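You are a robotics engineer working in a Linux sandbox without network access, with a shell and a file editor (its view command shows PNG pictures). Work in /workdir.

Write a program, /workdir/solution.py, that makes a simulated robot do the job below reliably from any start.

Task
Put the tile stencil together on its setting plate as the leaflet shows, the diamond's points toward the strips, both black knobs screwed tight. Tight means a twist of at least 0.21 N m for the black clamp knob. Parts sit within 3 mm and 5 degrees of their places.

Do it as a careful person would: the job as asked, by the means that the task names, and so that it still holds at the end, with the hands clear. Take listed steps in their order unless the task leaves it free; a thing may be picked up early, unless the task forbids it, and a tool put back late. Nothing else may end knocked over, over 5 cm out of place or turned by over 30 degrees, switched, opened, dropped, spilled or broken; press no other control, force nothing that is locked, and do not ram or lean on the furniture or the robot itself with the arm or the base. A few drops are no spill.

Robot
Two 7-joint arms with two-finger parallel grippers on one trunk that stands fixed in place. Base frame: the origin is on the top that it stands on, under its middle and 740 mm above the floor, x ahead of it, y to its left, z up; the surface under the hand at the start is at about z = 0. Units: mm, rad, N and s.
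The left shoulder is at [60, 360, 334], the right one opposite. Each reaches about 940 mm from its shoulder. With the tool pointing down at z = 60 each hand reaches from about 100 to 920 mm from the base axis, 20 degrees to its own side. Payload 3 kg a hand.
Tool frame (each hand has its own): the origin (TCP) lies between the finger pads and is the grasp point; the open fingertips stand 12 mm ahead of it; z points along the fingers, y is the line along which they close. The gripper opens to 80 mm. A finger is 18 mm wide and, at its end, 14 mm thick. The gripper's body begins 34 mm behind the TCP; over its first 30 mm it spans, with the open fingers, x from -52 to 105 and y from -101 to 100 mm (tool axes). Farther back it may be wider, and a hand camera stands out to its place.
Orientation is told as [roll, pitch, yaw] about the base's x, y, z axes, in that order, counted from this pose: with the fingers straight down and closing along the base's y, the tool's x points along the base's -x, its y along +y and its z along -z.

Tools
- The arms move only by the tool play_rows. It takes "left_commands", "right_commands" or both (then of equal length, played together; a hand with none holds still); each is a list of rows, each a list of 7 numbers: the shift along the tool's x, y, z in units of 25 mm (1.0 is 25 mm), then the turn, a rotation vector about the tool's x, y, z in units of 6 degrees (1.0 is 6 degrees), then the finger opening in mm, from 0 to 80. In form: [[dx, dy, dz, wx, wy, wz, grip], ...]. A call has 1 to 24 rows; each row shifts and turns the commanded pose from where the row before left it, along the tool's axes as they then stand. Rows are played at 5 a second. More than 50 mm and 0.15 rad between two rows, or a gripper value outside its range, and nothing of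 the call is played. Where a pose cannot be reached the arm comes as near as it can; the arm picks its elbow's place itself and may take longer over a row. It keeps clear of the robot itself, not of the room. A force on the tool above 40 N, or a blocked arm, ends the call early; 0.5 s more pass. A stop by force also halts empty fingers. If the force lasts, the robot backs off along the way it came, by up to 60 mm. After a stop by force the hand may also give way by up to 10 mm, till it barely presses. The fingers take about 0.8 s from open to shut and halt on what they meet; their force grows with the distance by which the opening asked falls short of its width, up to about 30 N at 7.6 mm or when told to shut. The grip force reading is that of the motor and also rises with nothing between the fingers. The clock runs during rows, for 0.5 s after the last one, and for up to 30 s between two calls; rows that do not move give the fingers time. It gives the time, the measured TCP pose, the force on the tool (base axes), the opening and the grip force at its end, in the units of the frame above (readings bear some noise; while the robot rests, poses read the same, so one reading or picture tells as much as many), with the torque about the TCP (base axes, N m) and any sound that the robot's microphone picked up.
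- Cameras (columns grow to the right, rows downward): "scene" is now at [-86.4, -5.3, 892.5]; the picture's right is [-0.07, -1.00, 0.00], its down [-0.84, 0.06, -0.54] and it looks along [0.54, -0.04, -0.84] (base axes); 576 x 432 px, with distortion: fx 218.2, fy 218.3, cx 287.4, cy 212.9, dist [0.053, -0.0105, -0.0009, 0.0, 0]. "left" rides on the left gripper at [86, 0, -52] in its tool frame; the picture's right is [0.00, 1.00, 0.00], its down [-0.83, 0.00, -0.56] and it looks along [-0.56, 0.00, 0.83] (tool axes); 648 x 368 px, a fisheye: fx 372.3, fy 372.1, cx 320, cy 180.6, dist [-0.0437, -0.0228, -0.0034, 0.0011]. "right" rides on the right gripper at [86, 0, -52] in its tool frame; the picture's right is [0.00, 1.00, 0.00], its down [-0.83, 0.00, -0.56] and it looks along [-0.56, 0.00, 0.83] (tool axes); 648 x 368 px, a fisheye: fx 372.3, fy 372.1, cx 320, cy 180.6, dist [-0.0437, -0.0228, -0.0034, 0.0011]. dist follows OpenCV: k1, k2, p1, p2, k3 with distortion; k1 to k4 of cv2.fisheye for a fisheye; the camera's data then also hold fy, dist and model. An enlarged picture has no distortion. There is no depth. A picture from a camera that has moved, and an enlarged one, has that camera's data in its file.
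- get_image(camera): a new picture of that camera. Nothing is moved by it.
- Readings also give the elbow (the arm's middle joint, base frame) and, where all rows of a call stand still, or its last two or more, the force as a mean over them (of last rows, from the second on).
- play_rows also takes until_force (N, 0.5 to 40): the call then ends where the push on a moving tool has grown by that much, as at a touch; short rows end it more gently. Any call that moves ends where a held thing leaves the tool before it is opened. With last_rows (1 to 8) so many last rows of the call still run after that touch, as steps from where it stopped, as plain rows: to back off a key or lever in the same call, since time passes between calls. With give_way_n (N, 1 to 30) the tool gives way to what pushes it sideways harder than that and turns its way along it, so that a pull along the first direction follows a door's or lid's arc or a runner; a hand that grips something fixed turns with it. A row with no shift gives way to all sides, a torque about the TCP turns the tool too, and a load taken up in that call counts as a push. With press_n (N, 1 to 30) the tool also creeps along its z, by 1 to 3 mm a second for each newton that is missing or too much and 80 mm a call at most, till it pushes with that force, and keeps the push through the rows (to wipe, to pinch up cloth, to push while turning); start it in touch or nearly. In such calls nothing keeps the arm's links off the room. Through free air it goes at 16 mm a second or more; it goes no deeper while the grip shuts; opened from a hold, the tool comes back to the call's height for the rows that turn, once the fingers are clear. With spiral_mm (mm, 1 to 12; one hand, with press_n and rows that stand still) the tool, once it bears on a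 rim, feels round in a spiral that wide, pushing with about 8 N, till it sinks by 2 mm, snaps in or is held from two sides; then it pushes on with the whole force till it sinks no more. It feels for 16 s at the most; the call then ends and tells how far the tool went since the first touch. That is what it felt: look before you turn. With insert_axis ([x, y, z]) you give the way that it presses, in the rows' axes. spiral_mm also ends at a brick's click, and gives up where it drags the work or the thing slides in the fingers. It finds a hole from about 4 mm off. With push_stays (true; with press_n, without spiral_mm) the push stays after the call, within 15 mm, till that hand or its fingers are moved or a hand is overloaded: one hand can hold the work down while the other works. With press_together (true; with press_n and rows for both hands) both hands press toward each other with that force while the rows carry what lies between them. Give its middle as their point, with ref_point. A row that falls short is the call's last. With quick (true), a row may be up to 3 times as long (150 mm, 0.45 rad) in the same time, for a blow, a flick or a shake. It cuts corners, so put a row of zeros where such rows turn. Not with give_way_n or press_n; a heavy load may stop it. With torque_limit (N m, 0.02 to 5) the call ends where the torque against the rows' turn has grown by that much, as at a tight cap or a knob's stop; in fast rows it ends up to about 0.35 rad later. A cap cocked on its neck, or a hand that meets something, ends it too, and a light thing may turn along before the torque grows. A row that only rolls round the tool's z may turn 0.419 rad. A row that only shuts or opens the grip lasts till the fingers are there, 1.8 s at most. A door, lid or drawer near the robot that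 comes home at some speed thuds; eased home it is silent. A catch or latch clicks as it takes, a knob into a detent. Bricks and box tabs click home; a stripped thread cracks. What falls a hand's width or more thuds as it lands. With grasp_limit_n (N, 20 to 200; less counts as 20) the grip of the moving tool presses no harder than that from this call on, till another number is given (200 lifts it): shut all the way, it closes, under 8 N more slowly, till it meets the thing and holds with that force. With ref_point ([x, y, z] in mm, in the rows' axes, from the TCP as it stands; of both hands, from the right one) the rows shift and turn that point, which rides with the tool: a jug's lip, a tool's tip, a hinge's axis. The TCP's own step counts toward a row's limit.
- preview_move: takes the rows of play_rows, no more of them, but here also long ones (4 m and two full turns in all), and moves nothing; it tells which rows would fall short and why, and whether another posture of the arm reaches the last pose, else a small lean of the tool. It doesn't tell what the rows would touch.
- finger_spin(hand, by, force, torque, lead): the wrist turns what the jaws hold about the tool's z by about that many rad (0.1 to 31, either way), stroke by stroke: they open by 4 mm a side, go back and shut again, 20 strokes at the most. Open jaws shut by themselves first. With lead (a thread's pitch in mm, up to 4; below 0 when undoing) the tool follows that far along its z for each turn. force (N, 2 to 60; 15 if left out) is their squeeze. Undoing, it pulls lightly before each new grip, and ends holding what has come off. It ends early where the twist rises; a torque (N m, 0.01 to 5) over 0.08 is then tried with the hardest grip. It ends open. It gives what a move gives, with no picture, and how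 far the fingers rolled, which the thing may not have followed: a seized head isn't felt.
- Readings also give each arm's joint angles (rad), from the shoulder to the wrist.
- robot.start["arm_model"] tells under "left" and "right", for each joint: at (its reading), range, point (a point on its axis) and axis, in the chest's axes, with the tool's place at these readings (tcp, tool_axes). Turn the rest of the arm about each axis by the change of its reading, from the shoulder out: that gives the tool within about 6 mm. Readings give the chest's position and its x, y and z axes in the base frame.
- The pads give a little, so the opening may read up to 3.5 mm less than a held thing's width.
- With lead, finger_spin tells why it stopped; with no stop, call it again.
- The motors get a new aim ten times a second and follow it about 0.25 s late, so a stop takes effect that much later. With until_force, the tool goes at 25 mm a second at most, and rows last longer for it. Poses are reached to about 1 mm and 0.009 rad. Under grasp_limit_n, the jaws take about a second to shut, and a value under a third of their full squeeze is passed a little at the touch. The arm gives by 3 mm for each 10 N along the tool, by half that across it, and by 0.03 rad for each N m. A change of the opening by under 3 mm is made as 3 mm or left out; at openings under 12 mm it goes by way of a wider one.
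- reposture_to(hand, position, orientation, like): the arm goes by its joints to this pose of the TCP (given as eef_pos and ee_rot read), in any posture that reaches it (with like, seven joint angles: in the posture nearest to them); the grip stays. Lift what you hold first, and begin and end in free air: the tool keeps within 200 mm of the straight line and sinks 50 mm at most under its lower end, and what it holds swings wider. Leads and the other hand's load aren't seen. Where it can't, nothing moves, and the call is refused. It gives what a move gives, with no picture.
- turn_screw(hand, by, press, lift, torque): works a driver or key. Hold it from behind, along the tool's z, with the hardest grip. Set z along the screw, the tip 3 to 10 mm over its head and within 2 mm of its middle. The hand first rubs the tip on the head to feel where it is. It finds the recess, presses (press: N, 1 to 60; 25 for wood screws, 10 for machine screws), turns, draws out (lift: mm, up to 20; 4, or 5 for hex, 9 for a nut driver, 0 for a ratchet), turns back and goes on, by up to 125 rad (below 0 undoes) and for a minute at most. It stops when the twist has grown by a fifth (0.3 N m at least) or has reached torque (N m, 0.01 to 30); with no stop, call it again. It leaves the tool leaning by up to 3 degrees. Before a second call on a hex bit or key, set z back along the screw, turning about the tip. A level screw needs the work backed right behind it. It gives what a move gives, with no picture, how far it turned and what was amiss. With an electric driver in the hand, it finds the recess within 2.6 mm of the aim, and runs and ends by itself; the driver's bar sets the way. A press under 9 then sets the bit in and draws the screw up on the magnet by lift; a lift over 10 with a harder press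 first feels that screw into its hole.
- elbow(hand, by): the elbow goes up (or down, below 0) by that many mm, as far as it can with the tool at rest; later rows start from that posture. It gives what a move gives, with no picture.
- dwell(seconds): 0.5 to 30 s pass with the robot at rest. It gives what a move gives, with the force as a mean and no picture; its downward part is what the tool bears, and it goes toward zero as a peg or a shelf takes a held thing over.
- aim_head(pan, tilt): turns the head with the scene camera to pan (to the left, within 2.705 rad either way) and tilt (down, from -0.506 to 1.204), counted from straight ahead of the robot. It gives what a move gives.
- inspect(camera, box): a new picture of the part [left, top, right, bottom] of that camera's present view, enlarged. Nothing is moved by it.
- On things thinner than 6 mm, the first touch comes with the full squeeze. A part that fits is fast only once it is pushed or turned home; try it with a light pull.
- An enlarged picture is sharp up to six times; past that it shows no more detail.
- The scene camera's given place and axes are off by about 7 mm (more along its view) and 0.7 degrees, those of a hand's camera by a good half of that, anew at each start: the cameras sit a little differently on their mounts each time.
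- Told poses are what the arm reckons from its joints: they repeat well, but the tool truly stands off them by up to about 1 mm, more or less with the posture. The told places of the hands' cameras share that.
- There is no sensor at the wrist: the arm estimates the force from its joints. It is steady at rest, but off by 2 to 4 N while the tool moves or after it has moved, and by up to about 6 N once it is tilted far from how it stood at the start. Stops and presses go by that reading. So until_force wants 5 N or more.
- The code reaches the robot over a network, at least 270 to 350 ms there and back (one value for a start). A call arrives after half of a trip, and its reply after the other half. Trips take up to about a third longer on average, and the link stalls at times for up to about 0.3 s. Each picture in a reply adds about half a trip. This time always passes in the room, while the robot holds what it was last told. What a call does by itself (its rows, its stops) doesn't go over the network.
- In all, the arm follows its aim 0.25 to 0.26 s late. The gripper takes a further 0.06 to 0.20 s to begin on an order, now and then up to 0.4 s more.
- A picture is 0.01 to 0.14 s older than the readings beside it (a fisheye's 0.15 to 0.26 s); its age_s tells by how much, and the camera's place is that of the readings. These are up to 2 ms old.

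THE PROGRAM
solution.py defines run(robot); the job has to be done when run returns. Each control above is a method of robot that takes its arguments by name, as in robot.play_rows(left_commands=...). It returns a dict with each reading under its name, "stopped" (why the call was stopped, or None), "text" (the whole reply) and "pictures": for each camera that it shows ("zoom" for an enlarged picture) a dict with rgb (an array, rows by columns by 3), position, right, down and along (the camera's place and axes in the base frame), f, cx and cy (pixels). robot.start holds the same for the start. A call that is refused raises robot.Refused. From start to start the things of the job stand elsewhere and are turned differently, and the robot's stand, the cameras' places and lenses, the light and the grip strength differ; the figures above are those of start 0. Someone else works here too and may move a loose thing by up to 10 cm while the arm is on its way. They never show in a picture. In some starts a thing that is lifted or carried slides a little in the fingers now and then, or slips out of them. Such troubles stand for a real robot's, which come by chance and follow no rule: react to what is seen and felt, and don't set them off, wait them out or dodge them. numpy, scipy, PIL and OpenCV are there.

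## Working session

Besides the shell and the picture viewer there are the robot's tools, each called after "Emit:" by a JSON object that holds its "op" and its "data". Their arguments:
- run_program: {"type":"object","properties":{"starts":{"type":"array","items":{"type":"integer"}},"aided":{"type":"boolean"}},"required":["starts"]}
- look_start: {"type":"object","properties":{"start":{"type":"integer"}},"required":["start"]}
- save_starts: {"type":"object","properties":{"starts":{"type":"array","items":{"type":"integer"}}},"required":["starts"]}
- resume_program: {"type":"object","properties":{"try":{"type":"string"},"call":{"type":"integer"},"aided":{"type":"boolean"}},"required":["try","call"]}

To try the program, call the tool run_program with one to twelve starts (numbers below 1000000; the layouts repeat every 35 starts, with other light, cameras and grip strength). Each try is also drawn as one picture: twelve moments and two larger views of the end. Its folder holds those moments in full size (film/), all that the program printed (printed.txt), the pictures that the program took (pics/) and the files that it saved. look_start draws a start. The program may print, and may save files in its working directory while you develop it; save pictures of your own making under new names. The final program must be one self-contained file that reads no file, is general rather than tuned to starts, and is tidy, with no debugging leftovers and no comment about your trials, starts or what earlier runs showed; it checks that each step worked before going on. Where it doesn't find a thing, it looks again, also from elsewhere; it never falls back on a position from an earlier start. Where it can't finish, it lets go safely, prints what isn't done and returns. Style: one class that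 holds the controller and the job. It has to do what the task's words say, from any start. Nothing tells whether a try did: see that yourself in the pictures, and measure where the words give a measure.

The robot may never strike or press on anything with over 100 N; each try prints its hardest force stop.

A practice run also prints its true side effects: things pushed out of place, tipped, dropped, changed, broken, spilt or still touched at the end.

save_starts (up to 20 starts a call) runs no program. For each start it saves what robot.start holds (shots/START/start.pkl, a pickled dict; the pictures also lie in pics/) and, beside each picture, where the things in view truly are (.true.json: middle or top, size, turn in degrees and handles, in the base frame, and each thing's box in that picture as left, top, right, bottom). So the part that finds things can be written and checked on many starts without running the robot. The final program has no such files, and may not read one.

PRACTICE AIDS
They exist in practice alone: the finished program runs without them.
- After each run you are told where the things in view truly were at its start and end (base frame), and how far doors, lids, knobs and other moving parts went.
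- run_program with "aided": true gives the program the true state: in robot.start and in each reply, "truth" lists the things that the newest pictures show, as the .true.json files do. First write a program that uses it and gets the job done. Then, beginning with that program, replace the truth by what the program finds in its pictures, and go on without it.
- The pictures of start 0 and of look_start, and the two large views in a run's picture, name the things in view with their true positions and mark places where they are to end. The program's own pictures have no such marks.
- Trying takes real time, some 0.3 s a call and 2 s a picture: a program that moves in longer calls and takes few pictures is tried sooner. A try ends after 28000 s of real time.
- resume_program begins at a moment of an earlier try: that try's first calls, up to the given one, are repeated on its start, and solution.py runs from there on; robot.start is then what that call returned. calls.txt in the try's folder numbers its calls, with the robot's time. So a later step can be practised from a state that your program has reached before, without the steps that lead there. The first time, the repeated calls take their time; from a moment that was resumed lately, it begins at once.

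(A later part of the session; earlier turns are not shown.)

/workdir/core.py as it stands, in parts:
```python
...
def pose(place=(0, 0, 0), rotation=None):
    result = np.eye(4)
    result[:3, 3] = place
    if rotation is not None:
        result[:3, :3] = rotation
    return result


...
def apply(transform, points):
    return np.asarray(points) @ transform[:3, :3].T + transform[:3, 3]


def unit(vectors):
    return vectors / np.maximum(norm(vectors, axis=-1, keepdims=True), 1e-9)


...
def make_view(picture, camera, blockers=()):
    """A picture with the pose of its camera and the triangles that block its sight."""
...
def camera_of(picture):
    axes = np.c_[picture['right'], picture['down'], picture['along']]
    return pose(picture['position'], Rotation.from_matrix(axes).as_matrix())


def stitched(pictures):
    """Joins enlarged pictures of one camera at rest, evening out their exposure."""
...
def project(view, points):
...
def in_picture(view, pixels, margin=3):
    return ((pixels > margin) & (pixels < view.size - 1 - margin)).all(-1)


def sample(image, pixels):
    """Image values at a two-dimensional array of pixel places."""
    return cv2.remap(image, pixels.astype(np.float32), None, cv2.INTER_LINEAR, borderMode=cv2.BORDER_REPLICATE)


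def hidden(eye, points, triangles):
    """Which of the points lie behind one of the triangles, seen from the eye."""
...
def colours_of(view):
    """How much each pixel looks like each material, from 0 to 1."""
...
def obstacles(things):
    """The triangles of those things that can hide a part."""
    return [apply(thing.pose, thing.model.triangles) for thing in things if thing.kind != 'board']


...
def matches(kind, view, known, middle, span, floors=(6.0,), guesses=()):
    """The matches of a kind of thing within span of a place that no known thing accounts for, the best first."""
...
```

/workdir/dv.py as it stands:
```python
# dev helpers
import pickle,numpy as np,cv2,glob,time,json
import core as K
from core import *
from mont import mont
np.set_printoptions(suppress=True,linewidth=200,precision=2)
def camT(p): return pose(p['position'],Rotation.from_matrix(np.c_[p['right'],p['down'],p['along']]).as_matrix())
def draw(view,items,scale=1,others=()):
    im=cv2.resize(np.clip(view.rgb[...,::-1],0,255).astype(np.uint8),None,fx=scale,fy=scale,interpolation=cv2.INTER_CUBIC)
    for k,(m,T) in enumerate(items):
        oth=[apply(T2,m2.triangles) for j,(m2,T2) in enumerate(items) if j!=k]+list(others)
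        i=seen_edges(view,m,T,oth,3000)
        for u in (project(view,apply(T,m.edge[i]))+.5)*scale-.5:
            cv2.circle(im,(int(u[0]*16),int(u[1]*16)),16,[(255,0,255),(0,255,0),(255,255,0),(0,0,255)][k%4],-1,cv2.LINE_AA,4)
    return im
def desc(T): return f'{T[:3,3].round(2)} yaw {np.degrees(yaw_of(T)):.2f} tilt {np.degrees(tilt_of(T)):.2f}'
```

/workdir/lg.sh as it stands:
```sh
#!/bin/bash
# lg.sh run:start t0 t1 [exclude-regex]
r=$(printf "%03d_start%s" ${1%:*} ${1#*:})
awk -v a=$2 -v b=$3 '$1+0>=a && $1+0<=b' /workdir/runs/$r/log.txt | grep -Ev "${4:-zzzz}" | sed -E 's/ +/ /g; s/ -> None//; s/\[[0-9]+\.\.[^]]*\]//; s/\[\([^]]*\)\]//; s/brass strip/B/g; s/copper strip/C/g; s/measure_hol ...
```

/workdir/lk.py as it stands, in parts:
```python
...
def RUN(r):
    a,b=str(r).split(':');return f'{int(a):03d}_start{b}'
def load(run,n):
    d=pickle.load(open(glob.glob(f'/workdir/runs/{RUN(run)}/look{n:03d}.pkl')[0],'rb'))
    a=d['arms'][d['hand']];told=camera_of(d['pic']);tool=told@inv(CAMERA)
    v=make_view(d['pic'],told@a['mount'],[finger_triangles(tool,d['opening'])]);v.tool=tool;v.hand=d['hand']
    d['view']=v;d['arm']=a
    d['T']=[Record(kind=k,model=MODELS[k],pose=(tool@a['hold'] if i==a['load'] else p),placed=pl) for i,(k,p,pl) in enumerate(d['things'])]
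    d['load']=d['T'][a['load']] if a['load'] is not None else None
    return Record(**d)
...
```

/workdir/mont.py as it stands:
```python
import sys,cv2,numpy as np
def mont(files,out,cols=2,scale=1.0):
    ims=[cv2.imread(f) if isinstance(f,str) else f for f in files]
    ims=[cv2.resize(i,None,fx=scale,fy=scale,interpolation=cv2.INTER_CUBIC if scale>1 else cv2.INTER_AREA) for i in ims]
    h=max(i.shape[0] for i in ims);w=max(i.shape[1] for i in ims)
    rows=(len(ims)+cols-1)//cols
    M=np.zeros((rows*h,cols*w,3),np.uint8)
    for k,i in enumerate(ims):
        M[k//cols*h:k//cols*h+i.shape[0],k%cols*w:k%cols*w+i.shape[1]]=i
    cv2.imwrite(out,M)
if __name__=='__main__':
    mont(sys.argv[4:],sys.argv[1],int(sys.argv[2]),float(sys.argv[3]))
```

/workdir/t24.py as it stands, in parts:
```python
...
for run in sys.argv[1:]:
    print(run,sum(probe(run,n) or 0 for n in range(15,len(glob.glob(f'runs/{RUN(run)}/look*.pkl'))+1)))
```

View /workdir/v/a.png

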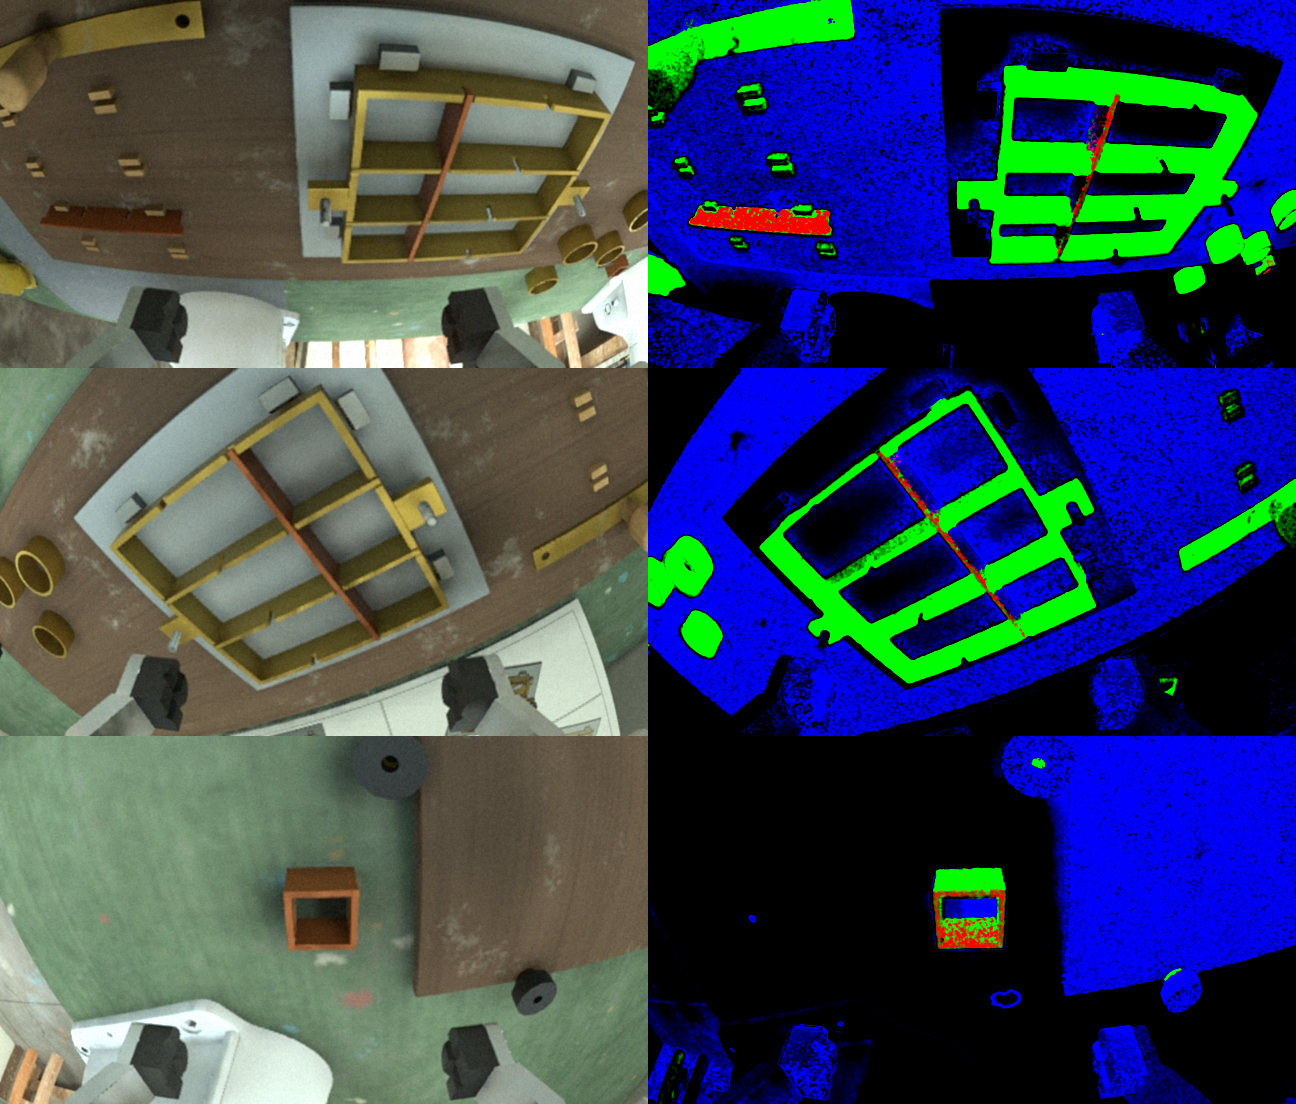

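```bash
cd /workdir; grep -h "take_stock" runs/031_start93/log.txt | head -2 | sed 's/\(\.[0-9]\)\([,) ]\)/\2/g' | grep -o "knob([^)]*)\|^ *[0-9.]* " | tr '\n' ' '; W=150 ./lg.sh 31:93 633 710 "travel|set_grip|take_stock" | head -30; echo; W=170 ./lg.sh 31:91 345 700 "travel|set_grip|take_stock|look |mb|measure_base|measure_hold|observe|sightings" | head -70
```

```text
 126  knob(219,-216,12 y156 t2)  648  knob(219,-216,12 y151 t2)  633.0 look left -> view87 call 374 q[ 0.07 -0.29 0.64 2.89 0.34 0.53 -3.09] F[1.5, 0.8, -0.7] 
 633.0 mb view87 -> True frame(338.5,161.2,18.6 y-109.6 t0.1) n1 met 0.65 col 0.92 sh 0.42 
 633.0 measure_in_seat handle(338.2,161.2,40.9 y-109.5 t0.1)  view87 -> there True h-0.3 tw0.0 scores 0.65 0.67 0.67 0.67 0.67 0.67 0.67 0.20 0.19 0.1
 633.0 = confirm -> True 
 633.0 install knob 
 633.0 search knob
 633.0 survey 
 664.5 look left -> view88 call 389 q[ 0.56 -0.46 -0.12 2.98 -0.1 0.63 -1.09] F[2.7, 1.5, 0.9] 
 669.6 look left -> view89 call 392 q[ 0.61 -0.23 0.23 2.83 0.1 0.53 -0.07] F[1.1, 1.3, 0.5] 
 669.6 examine knob 
 700.4 look right -> view90 call 402 q[ 0.68 0.5 0.43 1.94 0.02 1.03 -2.78] F[-1.6, -0.5, -0.4] 
 700.4 locate knob(267.1,136.2,44.9 y-153.5 t20.2) view90
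 700.4 sightings knob(267.1,136.2,44.9 y-153.5 t20.2) view90 25 ->  score 0.64 (292.0,144.7,23.3 y-50.6 t67.6) sh0.29 
 707.7 look right -> view91 call 405 q[ 1.19 0.3 -0.04 2.29 0.03 0.56 -0.02] F[-1.7, 0.9, -0.7] 
 707.7 sightings knob(292.0,144.7,23.3 y-50.6 t67.6) view91 60 ->  score 0.22 (296.4,79.5,18.0 y-100.6 t52.6) sh0.70 [1.3s]
 707.7 measure_twice score 0.30 (279.9,134.0,7.9 y-30.8 t16.3)
 707.7 locate RAISED RuntimeError('the knob is not where it was')
 707.7 examine RAISED RuntimeError('the knob is not where it was')
 707.7 install RAISED RuntimeError('the knob is not where it was')
 707.7 install knob 
 707.7 search knob
 707.7 survey 

 346.0 insert right 
 346.0 = insert -> False 
 346.0 put_down right
 346.0 # 170 play_rows stopped in row 3 (right hand): the held thing left the tool; the commanded pose is now the measured one | 
 348.8 put_down RAISED RuntimeError('the right arm did not get through: stopped in row 3 (right hand): the held thing left the tool; the commanded pose is now the measure
 348.8 install RAISED RuntimeError('the right arm did not get through: stopped in row 3 (right hand): the held thing left the tool; the commanded pose is now the measured
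 352.6 install B 
 360.7 locate B(273.8,329.5,21.5 y78.9 t109.7) view33
 368.8 measure_twice score 0.72 (262.5,355.6,35.0 y89.9 t178.2)
 368.8 = locate B(262.5,356.3,34.3 y89.9 t178.2) [6.4s]
 368.8 examine B 
 379.2 locate B(262.5,356.3,34.3 y89.9 t178.2) view35
 379.2 = locate B(261.9,355.2,34.8 y89.8 t178.3) [1.3s]
 379.2 = examine -> B(261.9,355.2,34.8 y89.8 t178.3) [2.1s]
 379.2 approach B(261.9,355.2,34.8 y89.8 t178.3) 
 384.1 = approach -> plan[right B(261.9,355.2,34.8 y89.8 t178.3) tool(262.0,300.3,25.4 y-90.2 t180.0) grasp(-55.0,0.1,8.8 y180.0 t1.7)] 
 384.1 take plan[right B(261.9,355.2,34.8 y89.8 t178.3) tool(262.0,300.3,25.4 y-90.2 t180.0) grasp(-55.0,0.1,8.8 y180.0 t1.7)]
 388.9 feel right (262.0,300.3,25.4 y-90.2 t180.0) -> 1.09 at(262.0,300.3,25.4 y-90.2 t180.0) F[1.0, 1.6, -0.1] 
 393.4 insert right 
 393.4 = insert -> False 
 393.4 put_down right
 399.3 # 192 play_rows stopped in row 12 (right hand): the force on the tool changed by as much as was asked; the commanded pose now | 
 402.6 feel right (413.8,-213.7,20.4 y-90.1 t180.0) 6.00 -> 4.72 at(414.3,-213.9,25.1 y-90.4 t179.9) F[1.0, 1.3, -0.2] 
 406.3 install B 
 406.3 examine B 
 409.8 locate B(414.4,-159.0,34.5 y89.6 t178.4) view36
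 409.8 = locate B(414.5,-158.4,34.3 y89.6 t178.5) [1.2s]
 409.8 = examine -> B(414.5,-158.4,34.3 y89.6 t178.5) [2.4s]
 409.8 approach B(414.5,-158.4,34.3 y89.6 t178.5) 
 415.3 = approach -> plan[right B(414.5,-158.4,34.3 y89.6 t178.5) tool(414.4,-213.3,25.1 y-90.4 t180.0) grasp(-55.0,0.1,8.8 y180.0 t1.5)] [1.2s]
 415.3 take plan[right B(414.5,-158.4,34.3 y89.6 t178.5) tool(414.4,-213.3,25.1 y-90.4 t180.0) grasp(-55.0,0.1,8.8 y180.0 t1.5)]
 419.9 feel right (414.4,-213.3,25.1 y-90.4 t180.0) -> 0.87 at(414.4,-213.3,25.1 y-90.4 t180.0) F[-0.6, 0.6, -1.4] 
 424.4 insert right 
 424.4 = insert -> False 
 424.4 put_down right
 426.7 # 206 play_rows stopped in row 12 (right hand): the force on the tool changed by as much as was asked; the commanded pose now | 
 430.1 feel right (413.6,-213.8,20.3 y-90.3 t180.0) 6.00 -> 5.00 at(413.1,-213.6,25.3 y-90.3 t179.9) F[0.2, 2.4, 0.4] 
 433.6 install B 
 433.6 examine B 
 437.0 locate B(413.1,-158.7,34.5 y89.7 t178.4) view37
 437.0 = locate B(413.2,-158.4,34.3 y89.8 t178.5) [1.3s]
 437.0 = examine -> B(413.2,-158.4,34.3 y89.8 t178.5) [2.4s]
 437.0 approach B(413.2,-158.4,34.3 y89.8 t178.5) 
 442.5 = approach -> plan[right B(413.2,-158.4,34.3 y89.8 t178.5) tool(413.4,-202.4,25.4 y-90.2 t180.0) grasp(-44.0,0.1,8.8 y180.0 t1.5)] [1.3s]
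 442.5 take plan[right B(413.2,-158.4,34.3 y89.8 t178.5) tool(413.4,-202.4,25.4 y-90.2 t180.0) grasp(-44.0,0.1,8.8 y180.0 t1.5)]
 447.2 feel right (413.4,-202.4,25.4 y-90.2 t180.0) -> 0.52 at(413.4,-202.4,25.4 y-90.2 t180.0) F[0.6, 0.6, -1.5] 
 451.5 insert right 
 451.5 = insert -> False 
 451.5 put_down right
 453.7 # 220 play_rows stopped in row 12 (right hand): the force on the tool changed by as much as was asked; the commanded pose now | 
 457.2 feel right (413.7,-202.8,20.3 y-90.1 t180.0) 6.00 -> 4.64 at(413.4,-202.9,24.9 y-90.3 t179.8) F[0.9, 0.7, 2.7] 
 460.8 install B 
 460.8 examine B 
 464.7 locate B(413.4,-158.9,33.7 y89.7 t178.6) view38
 464.7 = locate B(413.6,-158.8,34.0 y89.8 t178.6) [1.2s]
 464.7 = examine -> B(413.6,-158.8,34.0 y89.8 t178.6) [2.8s]
 464.7 approach B(413.6,-158.8,34.0 y89.8 t178.6) 
 470.7 = approach -> plan[right B(413.6,-158.8,34.0 y89.8 t178.6) tool(413.6,-224.7,25.1 y-90.2 t180.0) grasp(-66.0,0.1,8.8 y180.0 t1.4)] [1.5s]
 470.7 take plan[right B(413.6,-158.8,34.0 y89.8 t178.6) tool(413.6,-224.7,25.1 y-90.2 t180.0) grasp(-66.0,0.1,8.8 y180.0 t1.4)]
 475.5 feel right (413.6,-224.7,25.1 y-90.2 t180.0) -> 0.46 at(413.6,-224.7,25.1 y-90.2 t180.0) F[0.9, 0.6, -0.5] 
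 479.7 insert right 
 479.7 = insert -> False 
 479.7 put_down right
 481.8 # 234 play_rows stopped in row 12 (right hand): the force on the tool passed its limit at 40 N (the readings are from after th | 
 485.0 feel right (413.7,-224.8,20.2 y-90.1 t180.0) 6.00 -> 4.55 at(414.0,-224.2,24.7 y-89.8 t179.8) F[0.5, 0.9, -0.4] 
 488.7 install B 
 488.7 examine B 
 493.7 locate B(413.5,-158.2,33.5 y90.2 t178.7) view39
 493.7 = locate B(413.3,-158.4,34.2 y90.2 t178.8) [1.2s]
 493.7 = examine -> B(413.3,-158.4,34.2 y90.2 t178.8) [3.8s]
```

```bash
cd /workdir; W=130 ./lg.sh 31:91 494 900 "travel|set_grip|take_stock|look |mb|measure_base|measure_hold|observe|sightings|examine|feel|play_rows|^ *[0-9.]+ +(locate|approach|take|insert|install B|install brass)" | head -50; grep -B3 "passed its limit" runs/031_start87/log.txt | cut -c1-170;  W=130 ./lg.sh 31:91 238 346 "travel|set_grip|take_stock|look |mb|measure_base|measure_hold|observe|sightings|examine|play_rows|^ *[0-9.]+ +(locate|approach|take|insert|install B|install brass)"
```

```text
 499.0 = approach -> plan[right B(413.3,-158.4,34.2 y90.2 t178.8) tool(413.7,-191.4,25.3 y-89.8 t180.0) grasp(-33.0,0.0,8.8 y180.0
 508.1 install RAISED RuntimeError('the right arm did not get through: stopped in row 8 (right hand): the held thing left the tool
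 515.0 = locate B(412.3,-164.3,34.2 y89.7 t178.7) [1.1s]
 538.9 = locate B(411.8,-163.4,34.9 y89.9 t178.6) [1.1s]
 544.1 = approach -> plan[left B(411.8,-163.4,34.9 y89.9 t178.6) tool(412.1,-119.5,25.6 y89.9 t180.0) grasp(44.0,0.0,8.8 y0.0 t1.4
 553.3 = insert -> False 
 553.3 put_down left
 571.8 measure_twice score 0.67 (414.5,-219.7,34.7 y90.1 t179.7)
 571.8 = locate B(414.4,-220.0,34.2 y90.1 t179.7) [4.9s]
 581.1 = approach -> plan[left B(414.4,-220.0,34.2 y90.1 t179.7) tool(414.2,-165.1,25.3 y90.1 t180.0) grasp(55.0,-0.0,8.8 y-0.0 t0
 590.2 = insert -> False 
 590.2 put_down left
 602.6 = locate B(413.8,-249.3,34.1 y90.4 t179.7) [1.1s]
 607.4 = approach -> plan[left B(413.8,-249.3,34.1 y90.4 t179.7) tool(413.4,-194.3,25.4 y90.4 t180.0) grasp(55.0,-0.0,8.8 y0.0 t0.
 616.6 = insert -> False 
 616.6 put_down left
 628.9 = locate B(413.6,-249.0,34.2 y90.5 t179.6) [1.1s]
 633.7 = approach -> plan[left B(413.6,-249.0,34.2 y90.5 t179.6) tool(413.1,-205.0,25.5 y90.5 t180.0) grasp(44.0,-0.0,8.8 y0.0 t0.
 643.0 = insert -> False 
 643.0 put_down left
 655.8 = locate B(414.8,-249.0,34.1 y90.9 t179.6) [1.1s]
 661.1 = approach -> plan[left B(414.8,-249.0,34.1 y90.9 t179.6) tool(413.7,-183.0,25.4 y90.9 t180.0) grasp(66.0,-0.0,8.8 y0.0 t0.
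 670.2 = insert -> False 
 670.2 put_down left
 683.0 = locate B(414.5,-249.7,34.2 y91.3 t179.7) [1.0s]
 688.2 = approach -> plan[left B(414.5,-249.7,34.2 y91.3 t179.7) tool(413.7,-216.7,25.5 y91.3 t180.0) grasp(33.0,-0.0,8.8 y0.0 t0.
 697.2 = insert -> False 
 697.2 put_down left
 710.0 = locate B(413.3,-219.0,34.3 y91.2 t179.6) [1.1s]
 715.2 = approach -> plan[left B(413.3,-219.0,34.3 y91.2 t179.6) tool(412.2,-174.9,25.6 y91.2 t180.0) grasp(44.0,-0.0,8.8 y0.0 t0.
 724.2 = insert -> False 
 724.2 put_down left
 737.7 = locate B(413.9,-249.1,34.0 y91.4 t179.5) [1.1s]
 762.4 = approach -> plan[right B(413.9,-249.1,34.0 y91.4 t179.5) tool(415.2,-304.1,25.1 y-88.6 t180.0) grasp(-55.0,-0.0,8.8 y-180
 771.7 = insert -> False 
 771.7 put_down right
 785.8 = locate B(414.8,-158.5,34.5 y91.8 t179.6) [1.2s]
 811.0 = approach -> plan[left B(414.8,-158.5,34.5 y91.8 t179.6) tool(413.0,-103.6,25.4 y91.8 t180.0) grasp(55.0,-0.0,8.8 y-0.0 t0
 819.9 = insert -> False 
 819.9 put_down left
 833.3 = locate B(415.7,-248.4,34.4 y92.1 t179.5) [1.1s]
 839.2 = approach -> plan[left B(415.7,-248.4,34.4 y92.1 t179.5) tool(417.6,-303.4,25.8 y92.1 t180.0) grasp(-55.0,-0.0,8.8 y-0.0 t
 848.3 = insert -> False 
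 848.3 put_down left
 862.0 = locate B(414.1,-159.1,34.2 y92.3 t179.7) [1.2s]
 867.9 = approach -> plan[left B(414.1,-159.1,34.2 y92.3 t179.7) tool(411.4,-93.2,25.3 y92.3 t180.0) grasp(66.0,-0.0,8.8 y-0.0 t0.
 876.9 = insert -> False 
 876.9 put_down left
 897.8 cpu 109.87873468500001
 764.4   = insert  -> True  
 764.4   screw left knob(353.3,209.1,44.4 y-30.3 t0.1)
 764.4     # 435 finger_spin None |  [('fingers rolled', 20.246), ('strokes', 7)]
 827.7     # 436 finger_spin the force on the tool passed its limit at 40 N (the readings are from after the stop); the commanded pose is n |  [('stops so far', '1, the h
 240.8 install RAISED RuntimeError('the right arm did not get through: stopped in row 8 (right hand): the held thing left the tool
 248.2 = locate B(252.1,312.6,23.0 y90.2 t115.2) [1.1s]
 277.4 = locate B(250.8,312.4,16.6 y90.0 t96.9) [1.1s]
 277.4 drag_clear B(250.8,312.4,16.6 y90.0 t96.9) 
 311.7 feel right (261.7,312.4,22.1 y0.0 t180.0) 6.00 -> 14.06 at(263.1,314.2,36.0 y-0.0 t179.7) F[1.2, 2.0, 1.9] 
 316.2 # 154 preview right hand would fall short: row 11, 12, 13 (row 11: the arm would meet the other arm; short by 3.0 mm and 0.
 321.0 = locate B(252.5,355.6,21.2 y90.3 t110.1) [2.0s]
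 321.0 # 158 preview right hand would fall short: row 21, 23 (row 21: the arm would meet the other arm; short by 2.0 mm and 0.07 r
 321.0 # 159 preview right hand would fall short: row 5, 7 (row 5: the arm would meet the other arm; short by 10.0 mm and 0.052 ra
 333.3 = approach -> plan[right B(252.5,355.6,21.2 y90.3 t110.1) tool(262.5,429.1,26.7 y90.3 t172.8) grasp(73.5,8.5,7.9 y6.5 t70.1
 337.9 feel right (262.5,429.1,26.7 y90.3 t172.8) -> 0.47 at(262.5,429.1,26.7 y90.3 t172.8) F[1.5, 0.6, 1.8] 
 337.9 skim right
 346.0 = insert -> False 
 346.0 put_down right
```

```bash
cd /workdir; cat > t28.py <<'E'
# colour statistics per run and camera
from lk import *
import sys
rng=np.random.default_rng(0);OUT={}
for path in sys.argv[2:]:
    run=path.split('/')[1].lstrip('0').replace('_start',':');N=len(glob.glob(path+'/look*.pkl'))
    for n in sorted(set(np.linspace(1,min(N,110),22).astype(int))):
        try: d=load(run,n)
        except Exception: continue
        v=d.view;cover=np.concatenate(obstacles(d.T)+v.blockers);rec={}
        for t in d.T:
            if t.kind in('leaflet','holder'): continue
            if not(t.placed or t is d.load or t.kind in('board','plate') or n<=14): continue
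            if t is d.load and 'strip' in t.kind: continue
            m=t.model;p=apply(t.pose,m.skin);nr=m.skin_normal@t.pose[:3,:3].T;ray=v.eye-p;dist=norm(ray,axis=1)
            w=(unit(ray)*nr).sum(1)/dist**2
            ok=(w>0)&in_picture(v,project(v,p),8)&((p-v.eye)@v.camera[:3,2]>20)&(dist<(600 if t.kind=='board' else 380))
            if t.kind=='board': ok&=nr[:,2]>.9
            i=np.flatnonzero(ok)
            if len(i)<10: continue
            i=rng.choice(i,min(400,len(i)),p=w[i]/w[i].sum());i=i[~hidden(v.eye,p[i],cover)]
            if len(i)<5: continue
            px=project(v,p[i]);rgb=sample(v.rgb,px[None])[0]
            for c in set(m.skin_colour[i]): rec.setdefault((t.kind,c),[]).append(rgb[m.skin_colour[i]==c])
        OUT[run,d.hand,n]={k:np.concatenate(x) for k,x in rec.items()}
pickle.dump(OUT,open(sys.argv[1],'wb'))
E
export OMP_NUM_THREADS=1 OPENBLAS_NUM_THREADS=1; R=$(ls -d runs/01[579]* runs/02[03]* runs/03*); (timeout 550 python3 t28.py /tmp/c1.pkl $(echo $R | tr ' ' '\n' | awk 'NR%2') &  timeout 550 python3 t28.py /tmp/c2.pkl $(echo $R | tr ' ' '\n' | awk 'NR%2==0'); wait); cat > t29.py <<'E'
import pickle,numpy as np,collections
np.set_printoptions(suppress=True,precision=2,linewidth=200)
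D={**pickle.load(open('/tmp/c1.pkl','rb')),**pickle.load(open('/tmp/c2.pkl','rb'))}
ch=lambda rgb:-np.diff(np.log(rgb+4),axis=-1)
C=collections.defaultdict(lambda:collections.defaultdict(list))
for (run,hand,n),rec in D.items():
    for (k,c),rgb in rec.items():
        if len(rgb)>=15: C[run.split(':')[1],hand][k if k in('board','plate') else c].append(np.r_[np.median(ch(rgb),0),np.median(rgb.mean(1))])
rows=[]
for key,m in C.items():
    if len(m['board'])>3 and m['plate']:
        b=np.array(m['board']);g=lambda k:np.median(m[k],0)[:2] if m[k] else np.full(2,np.nan)
        rows.append((np.median(b[:,0]),key,np.median(b,0),b.std(0),g('plate'),g('brass'),g('copper')))
rows.sort(key=lambda r:r[0])
if __name__=='__main__':
    for r in rows[:8]+rows[len(rows)//2-2:len(rows)//2+2]+rows[-8:]: print(*r[1],'board',r[2],'sd',r[3],'plate',r[4],'brass',r[5],'cu',r[6])
    print(len(rows))
E
python3 t29.py
```

```text
84 left board [ 0.13  0.24 66.05] sd [ 0.01  0.01 10.88] plate [-0.1   0.05] brass [0.09 0.69] cu [nan nan]
91 right board [ 0.22  0.23 57.08] sd [0.01 0.02 9.58] plate [-0.02  0.01] brass [0.19 0.73] cu [nan nan]
74 left board [ 0.23  0.27 84.12] sd [0.01 0.01 9.87] plate [-0.01  0.07] brass [0.2  0.76] cu [0.49 0.5 ]
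35 left board [ 0.23  0.18 60.83] sd [ 0.01  0.02 12.44] plate [-0.01 -0.03] brass [0.22 0.7 ] cu [0.59 0.55]
77 left board [ 0.24  0.19 96.31] sd [ 0.02  0.02 10.85] plate [ 0. -0.] brass [0.21 0.6 ] cu [0.5  0.44]
44 left board [ 0.24  0.23 83.96] sd [ 0.01  0.01 10.91] plate [-0.    0.03] brass [0.21 0.72] cu [0.56 0.54]
92 right board [ 0.24  0.21 61.99] sd [ 0.01  0.   10.27] plate [-0.    0.01] brass [0.21 0.7 ] cu [nan nan]
45 left board [ 0.24  0.25 76.66] sd [ 0.01  0.02 12.38] plate [-0.01  0.04] brass [0.21 0.77] cu [0.54 0.53]
42 right board [ 0.29  0.25 76.07] sd [ 0.01  0.02 11.85] plate [0.04 0.03] brass [0.26 0.74] cu [0.62 0.52]
49 left board [ 0.3   0.29 76.58] sd [ 0.01  0.02 10.79] plate [0.05 0.08] brass [0.26 0.78] cu [0.59 0.59]
88 left board [ 0.3   0.31 98.68] sd [ 0.02  0.02 13.2 ] plate [0.05 0.09] brass [0.27 0.8 ] cu [0.64 0.67]
75 left board [ 0.3  0.3 63.2] sd [0.01 0.02 7.78] plate [0.07 0.11] brass [0.28 0.81] cu [0.66 0.65]
46 left board [ 0.34  0.36 60.07] sd [ 0.01  0.01 11.41] plate [0.1  0.15] brass [0.27 0.72] cu [nan nan]
78 left board [ 0.35  0.25 89.61] sd [ 0.03  0.03 12.14] plate [0.11 0.05] brass [0.31 0.72] cu [0.66 0.57]
72 left board [ 0.35  0.34 73.61] sd [ 0.01  0.01 12.72] plate [0.1  0.12] brass [0.31 0.83] cu [0.59 0.58]
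93 left board [ 0.35  0.35 90.91] sd [ 0.01  0.01 16.93] plate [0.12 0.14] brass [0.33 0.84] cu [0.65 0.62]
50 left board [ 0.35  0.37 68.1 ] sd [ 0.01  0.01 11.56] plate [0.11 0.15] brass [0.31 0.86] cu [nan nan]
40 right board [ 0.35  0.34 59.3 ] sd [ 0.02  0.04 12.77] plate [0.1  0.12] brass [0.32 0.84] cu [0.68 0.67]
47 right board [ 0.36  0.34 52.69] sd [0.01 0.03 8.4 ] plate [0.13 0.15] brass [0.36 0.96] cu [0.69 0.66]
78 right board [ 0.37  0.33 58.84] sd [0.01 0.02 6.97] plate [0.11 0.1 ] brass [0.32 0.83] cu [nan nan]
81
```

```bash
cd /workdir; ls runs/031_start93/pics | head -12; cat dv.py | head -60; grep -l "stitched" t*.py
```

```text
000_left.json
000_left.png
000_right.json
000_right.png
000_scene.json
000_scene.png
012_scene.json
012_scene.png
013_zoom.json
013_zoom.png
014_zoom.json
014_zoom.png
# dev helpers
import pickle,numpy as np,cv2,glob,time,json
import core as K
from core import *
from mont import mont
np.set_printoptions(suppress=True,linewidth=200,precision=2)
def camT(p): return pose(p['position'],Rotation.from_matrix(np.c_[p['right'],p['down'],p['along']]).as_matrix())
def draw(view,items,scale=1,others=()):
    im=cv2.resize(np.clip(view.rgb[...,::-1],0,255).astype(np.uint8),None,fx=scale,fy=scale,interpolation=cv2.INTER_CUBIC)
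    for k,(m,T) in enumerate(items):
        oth=[apply(T2,m2.triangles) for j,(m2,T2) in enumerate(items) if j!=k]+list(others)
        i=seen_edges(view,m,T,oth,3000)
        for u in (project(view,apply(T,m.edge[i]))+.5)*scale-.5:
            cv2.circle(im,(int(u[0]*16),int(u[1]*16)),16,[(255,0,255),(0,255,0),(255,255,0),(0,0,255)][k%4],-1,cv2.LINE_AA,4)
    return im
def desc(T): return f'{T[:3,3].round(2)} yaw {np.degrees(yaw_of(T)):.2f} tilt {np.degrees(tilt_of(T)):.2f}'
t2.py
t3.py
t4.py
```

```bash
cd /workdir; cat runs/031_start93/pics/013_zoom.json | cut -c1-500; cat > sc.py <<'E'
# offline scene views of a run
from lk import *
def pic(path):
    p=json.load(open(path+'.json'));p['rgb']=cv2.imread(path+'.png')[...,::-1].copy();return p
def scenes(run):
    z=sorted(f[:-5] for f in glob.glob(f'runs/{RUN(run)}/pics/*_zoom.json'))
    return [z[i:i+3] for i in range(0,len(z)-2,3)]
def fine(run,k=0,fix=np.eye(4)):
    tiles=[pic(p) for p in scenes(run)[k]];return make_view(stitched(tiles),fix@camera_of(tiles[0]))
if __name__=='__main__':
    d=load('31:93',20);v=fine('31:93',0,d.scene_fix);c=colours_of(v)
    u=project(v,np.array([245.,-281,13])).astype(int);s=np.s_[max(0,u[1]-130):u[1]+130,u[0]-200:u[0]+130]
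    cv2.imwrite('v/a.png',cv2.resize(np.hstack([v.rgb[...,::-1][s],(np.dstack([c['black'],c['brass'],c['copper']])*255)[s]]).astype(np.uint8),None,fx=2,fy=2))
    known=[t for t in d.T]
    for r in matches('knob',v,known,(245,-281,0),60)[:5]: print(r.score,r.pose is not None and (desc(r.pose),r.met,r.colour))
    for r in matches('knob',v,known,*TABLE)[:5]: print(r.score,r.pose is not None and (desc(r.pose),r.met,r.colour))
E
python3 sc.py
```

```text
{"position": [-91.7, 2.1, 887.2], "right": [0.0305, -0.9995, 0.0], "down": [-0.8817, -0.0269, -0.4711], "along": [0.4709, 0.0144, -0.8821], "f": 772.8, "cx": 633.1, "cy": 194.9, "age_s": 0.021}
0.5432768161587178 ('[ 242.72 -272.35   11.37] yaw 3.92 tilt 58.70', np.float64(0.6027638276728231), np.float64(0.7210476690430806))
0.4986868482315684 ('[ 242.22 -271.91   12.67] yaw 9.20 tilt 58.59', np.float64(0.5852318129355334), np.float64(0.6816947913069129))
0.43486358203948616 ('[ 240.29 -268.22   16.25] yaw 8.34 tilt 68.96', np.float64(0.43486358203948616), np.float64(0.8039338700338922))
0.2766644285061543 ('[ 236.43 -268.53   17.79] yaw 23.05 tilt 78.18', np.float64(0.3428994449192951), np.float64(0.6454706943518561))
0.2590695471380678 ('[ 243.01 -270.92   11.95] yaw -25.84 tilt 33.88', np.float64(0.46065160109425674), np.float64(0.40901673988073334))
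0.3535169342693428 ('[ 81.06 -19.97   8.7 ] yaw -168.39 tilt 21.37', np.float64(0.32137903115394795), np.float64(0.9307884440546411))
0.34377938446129014 ('[80.97 20.93  8.94] yaw -10.07 tilt 21.12', np.float64(0.3125267131466274), np.float64(0.9199339000905076))
0.3394585827744216 ('[ 81.41 -19.73   8.27] yaw -115.32 tilt 21.27', np.float64(0.30859871161311053), np.float64(0.9296725150682791))
0.3344697845673301 ('[ 84.04 -16.84   9.2 ] yaw -100.37 tilt 26.76', np.float64(0.3040634405157546), np.float64(0.9402945300079094))
0.30290626363717205 ('[ 88.18 -16.44  11.99] yaw -98.13 tilt 48.49', np.float64(0.30290626363717205), np.float64(0.9535001807076353))
```

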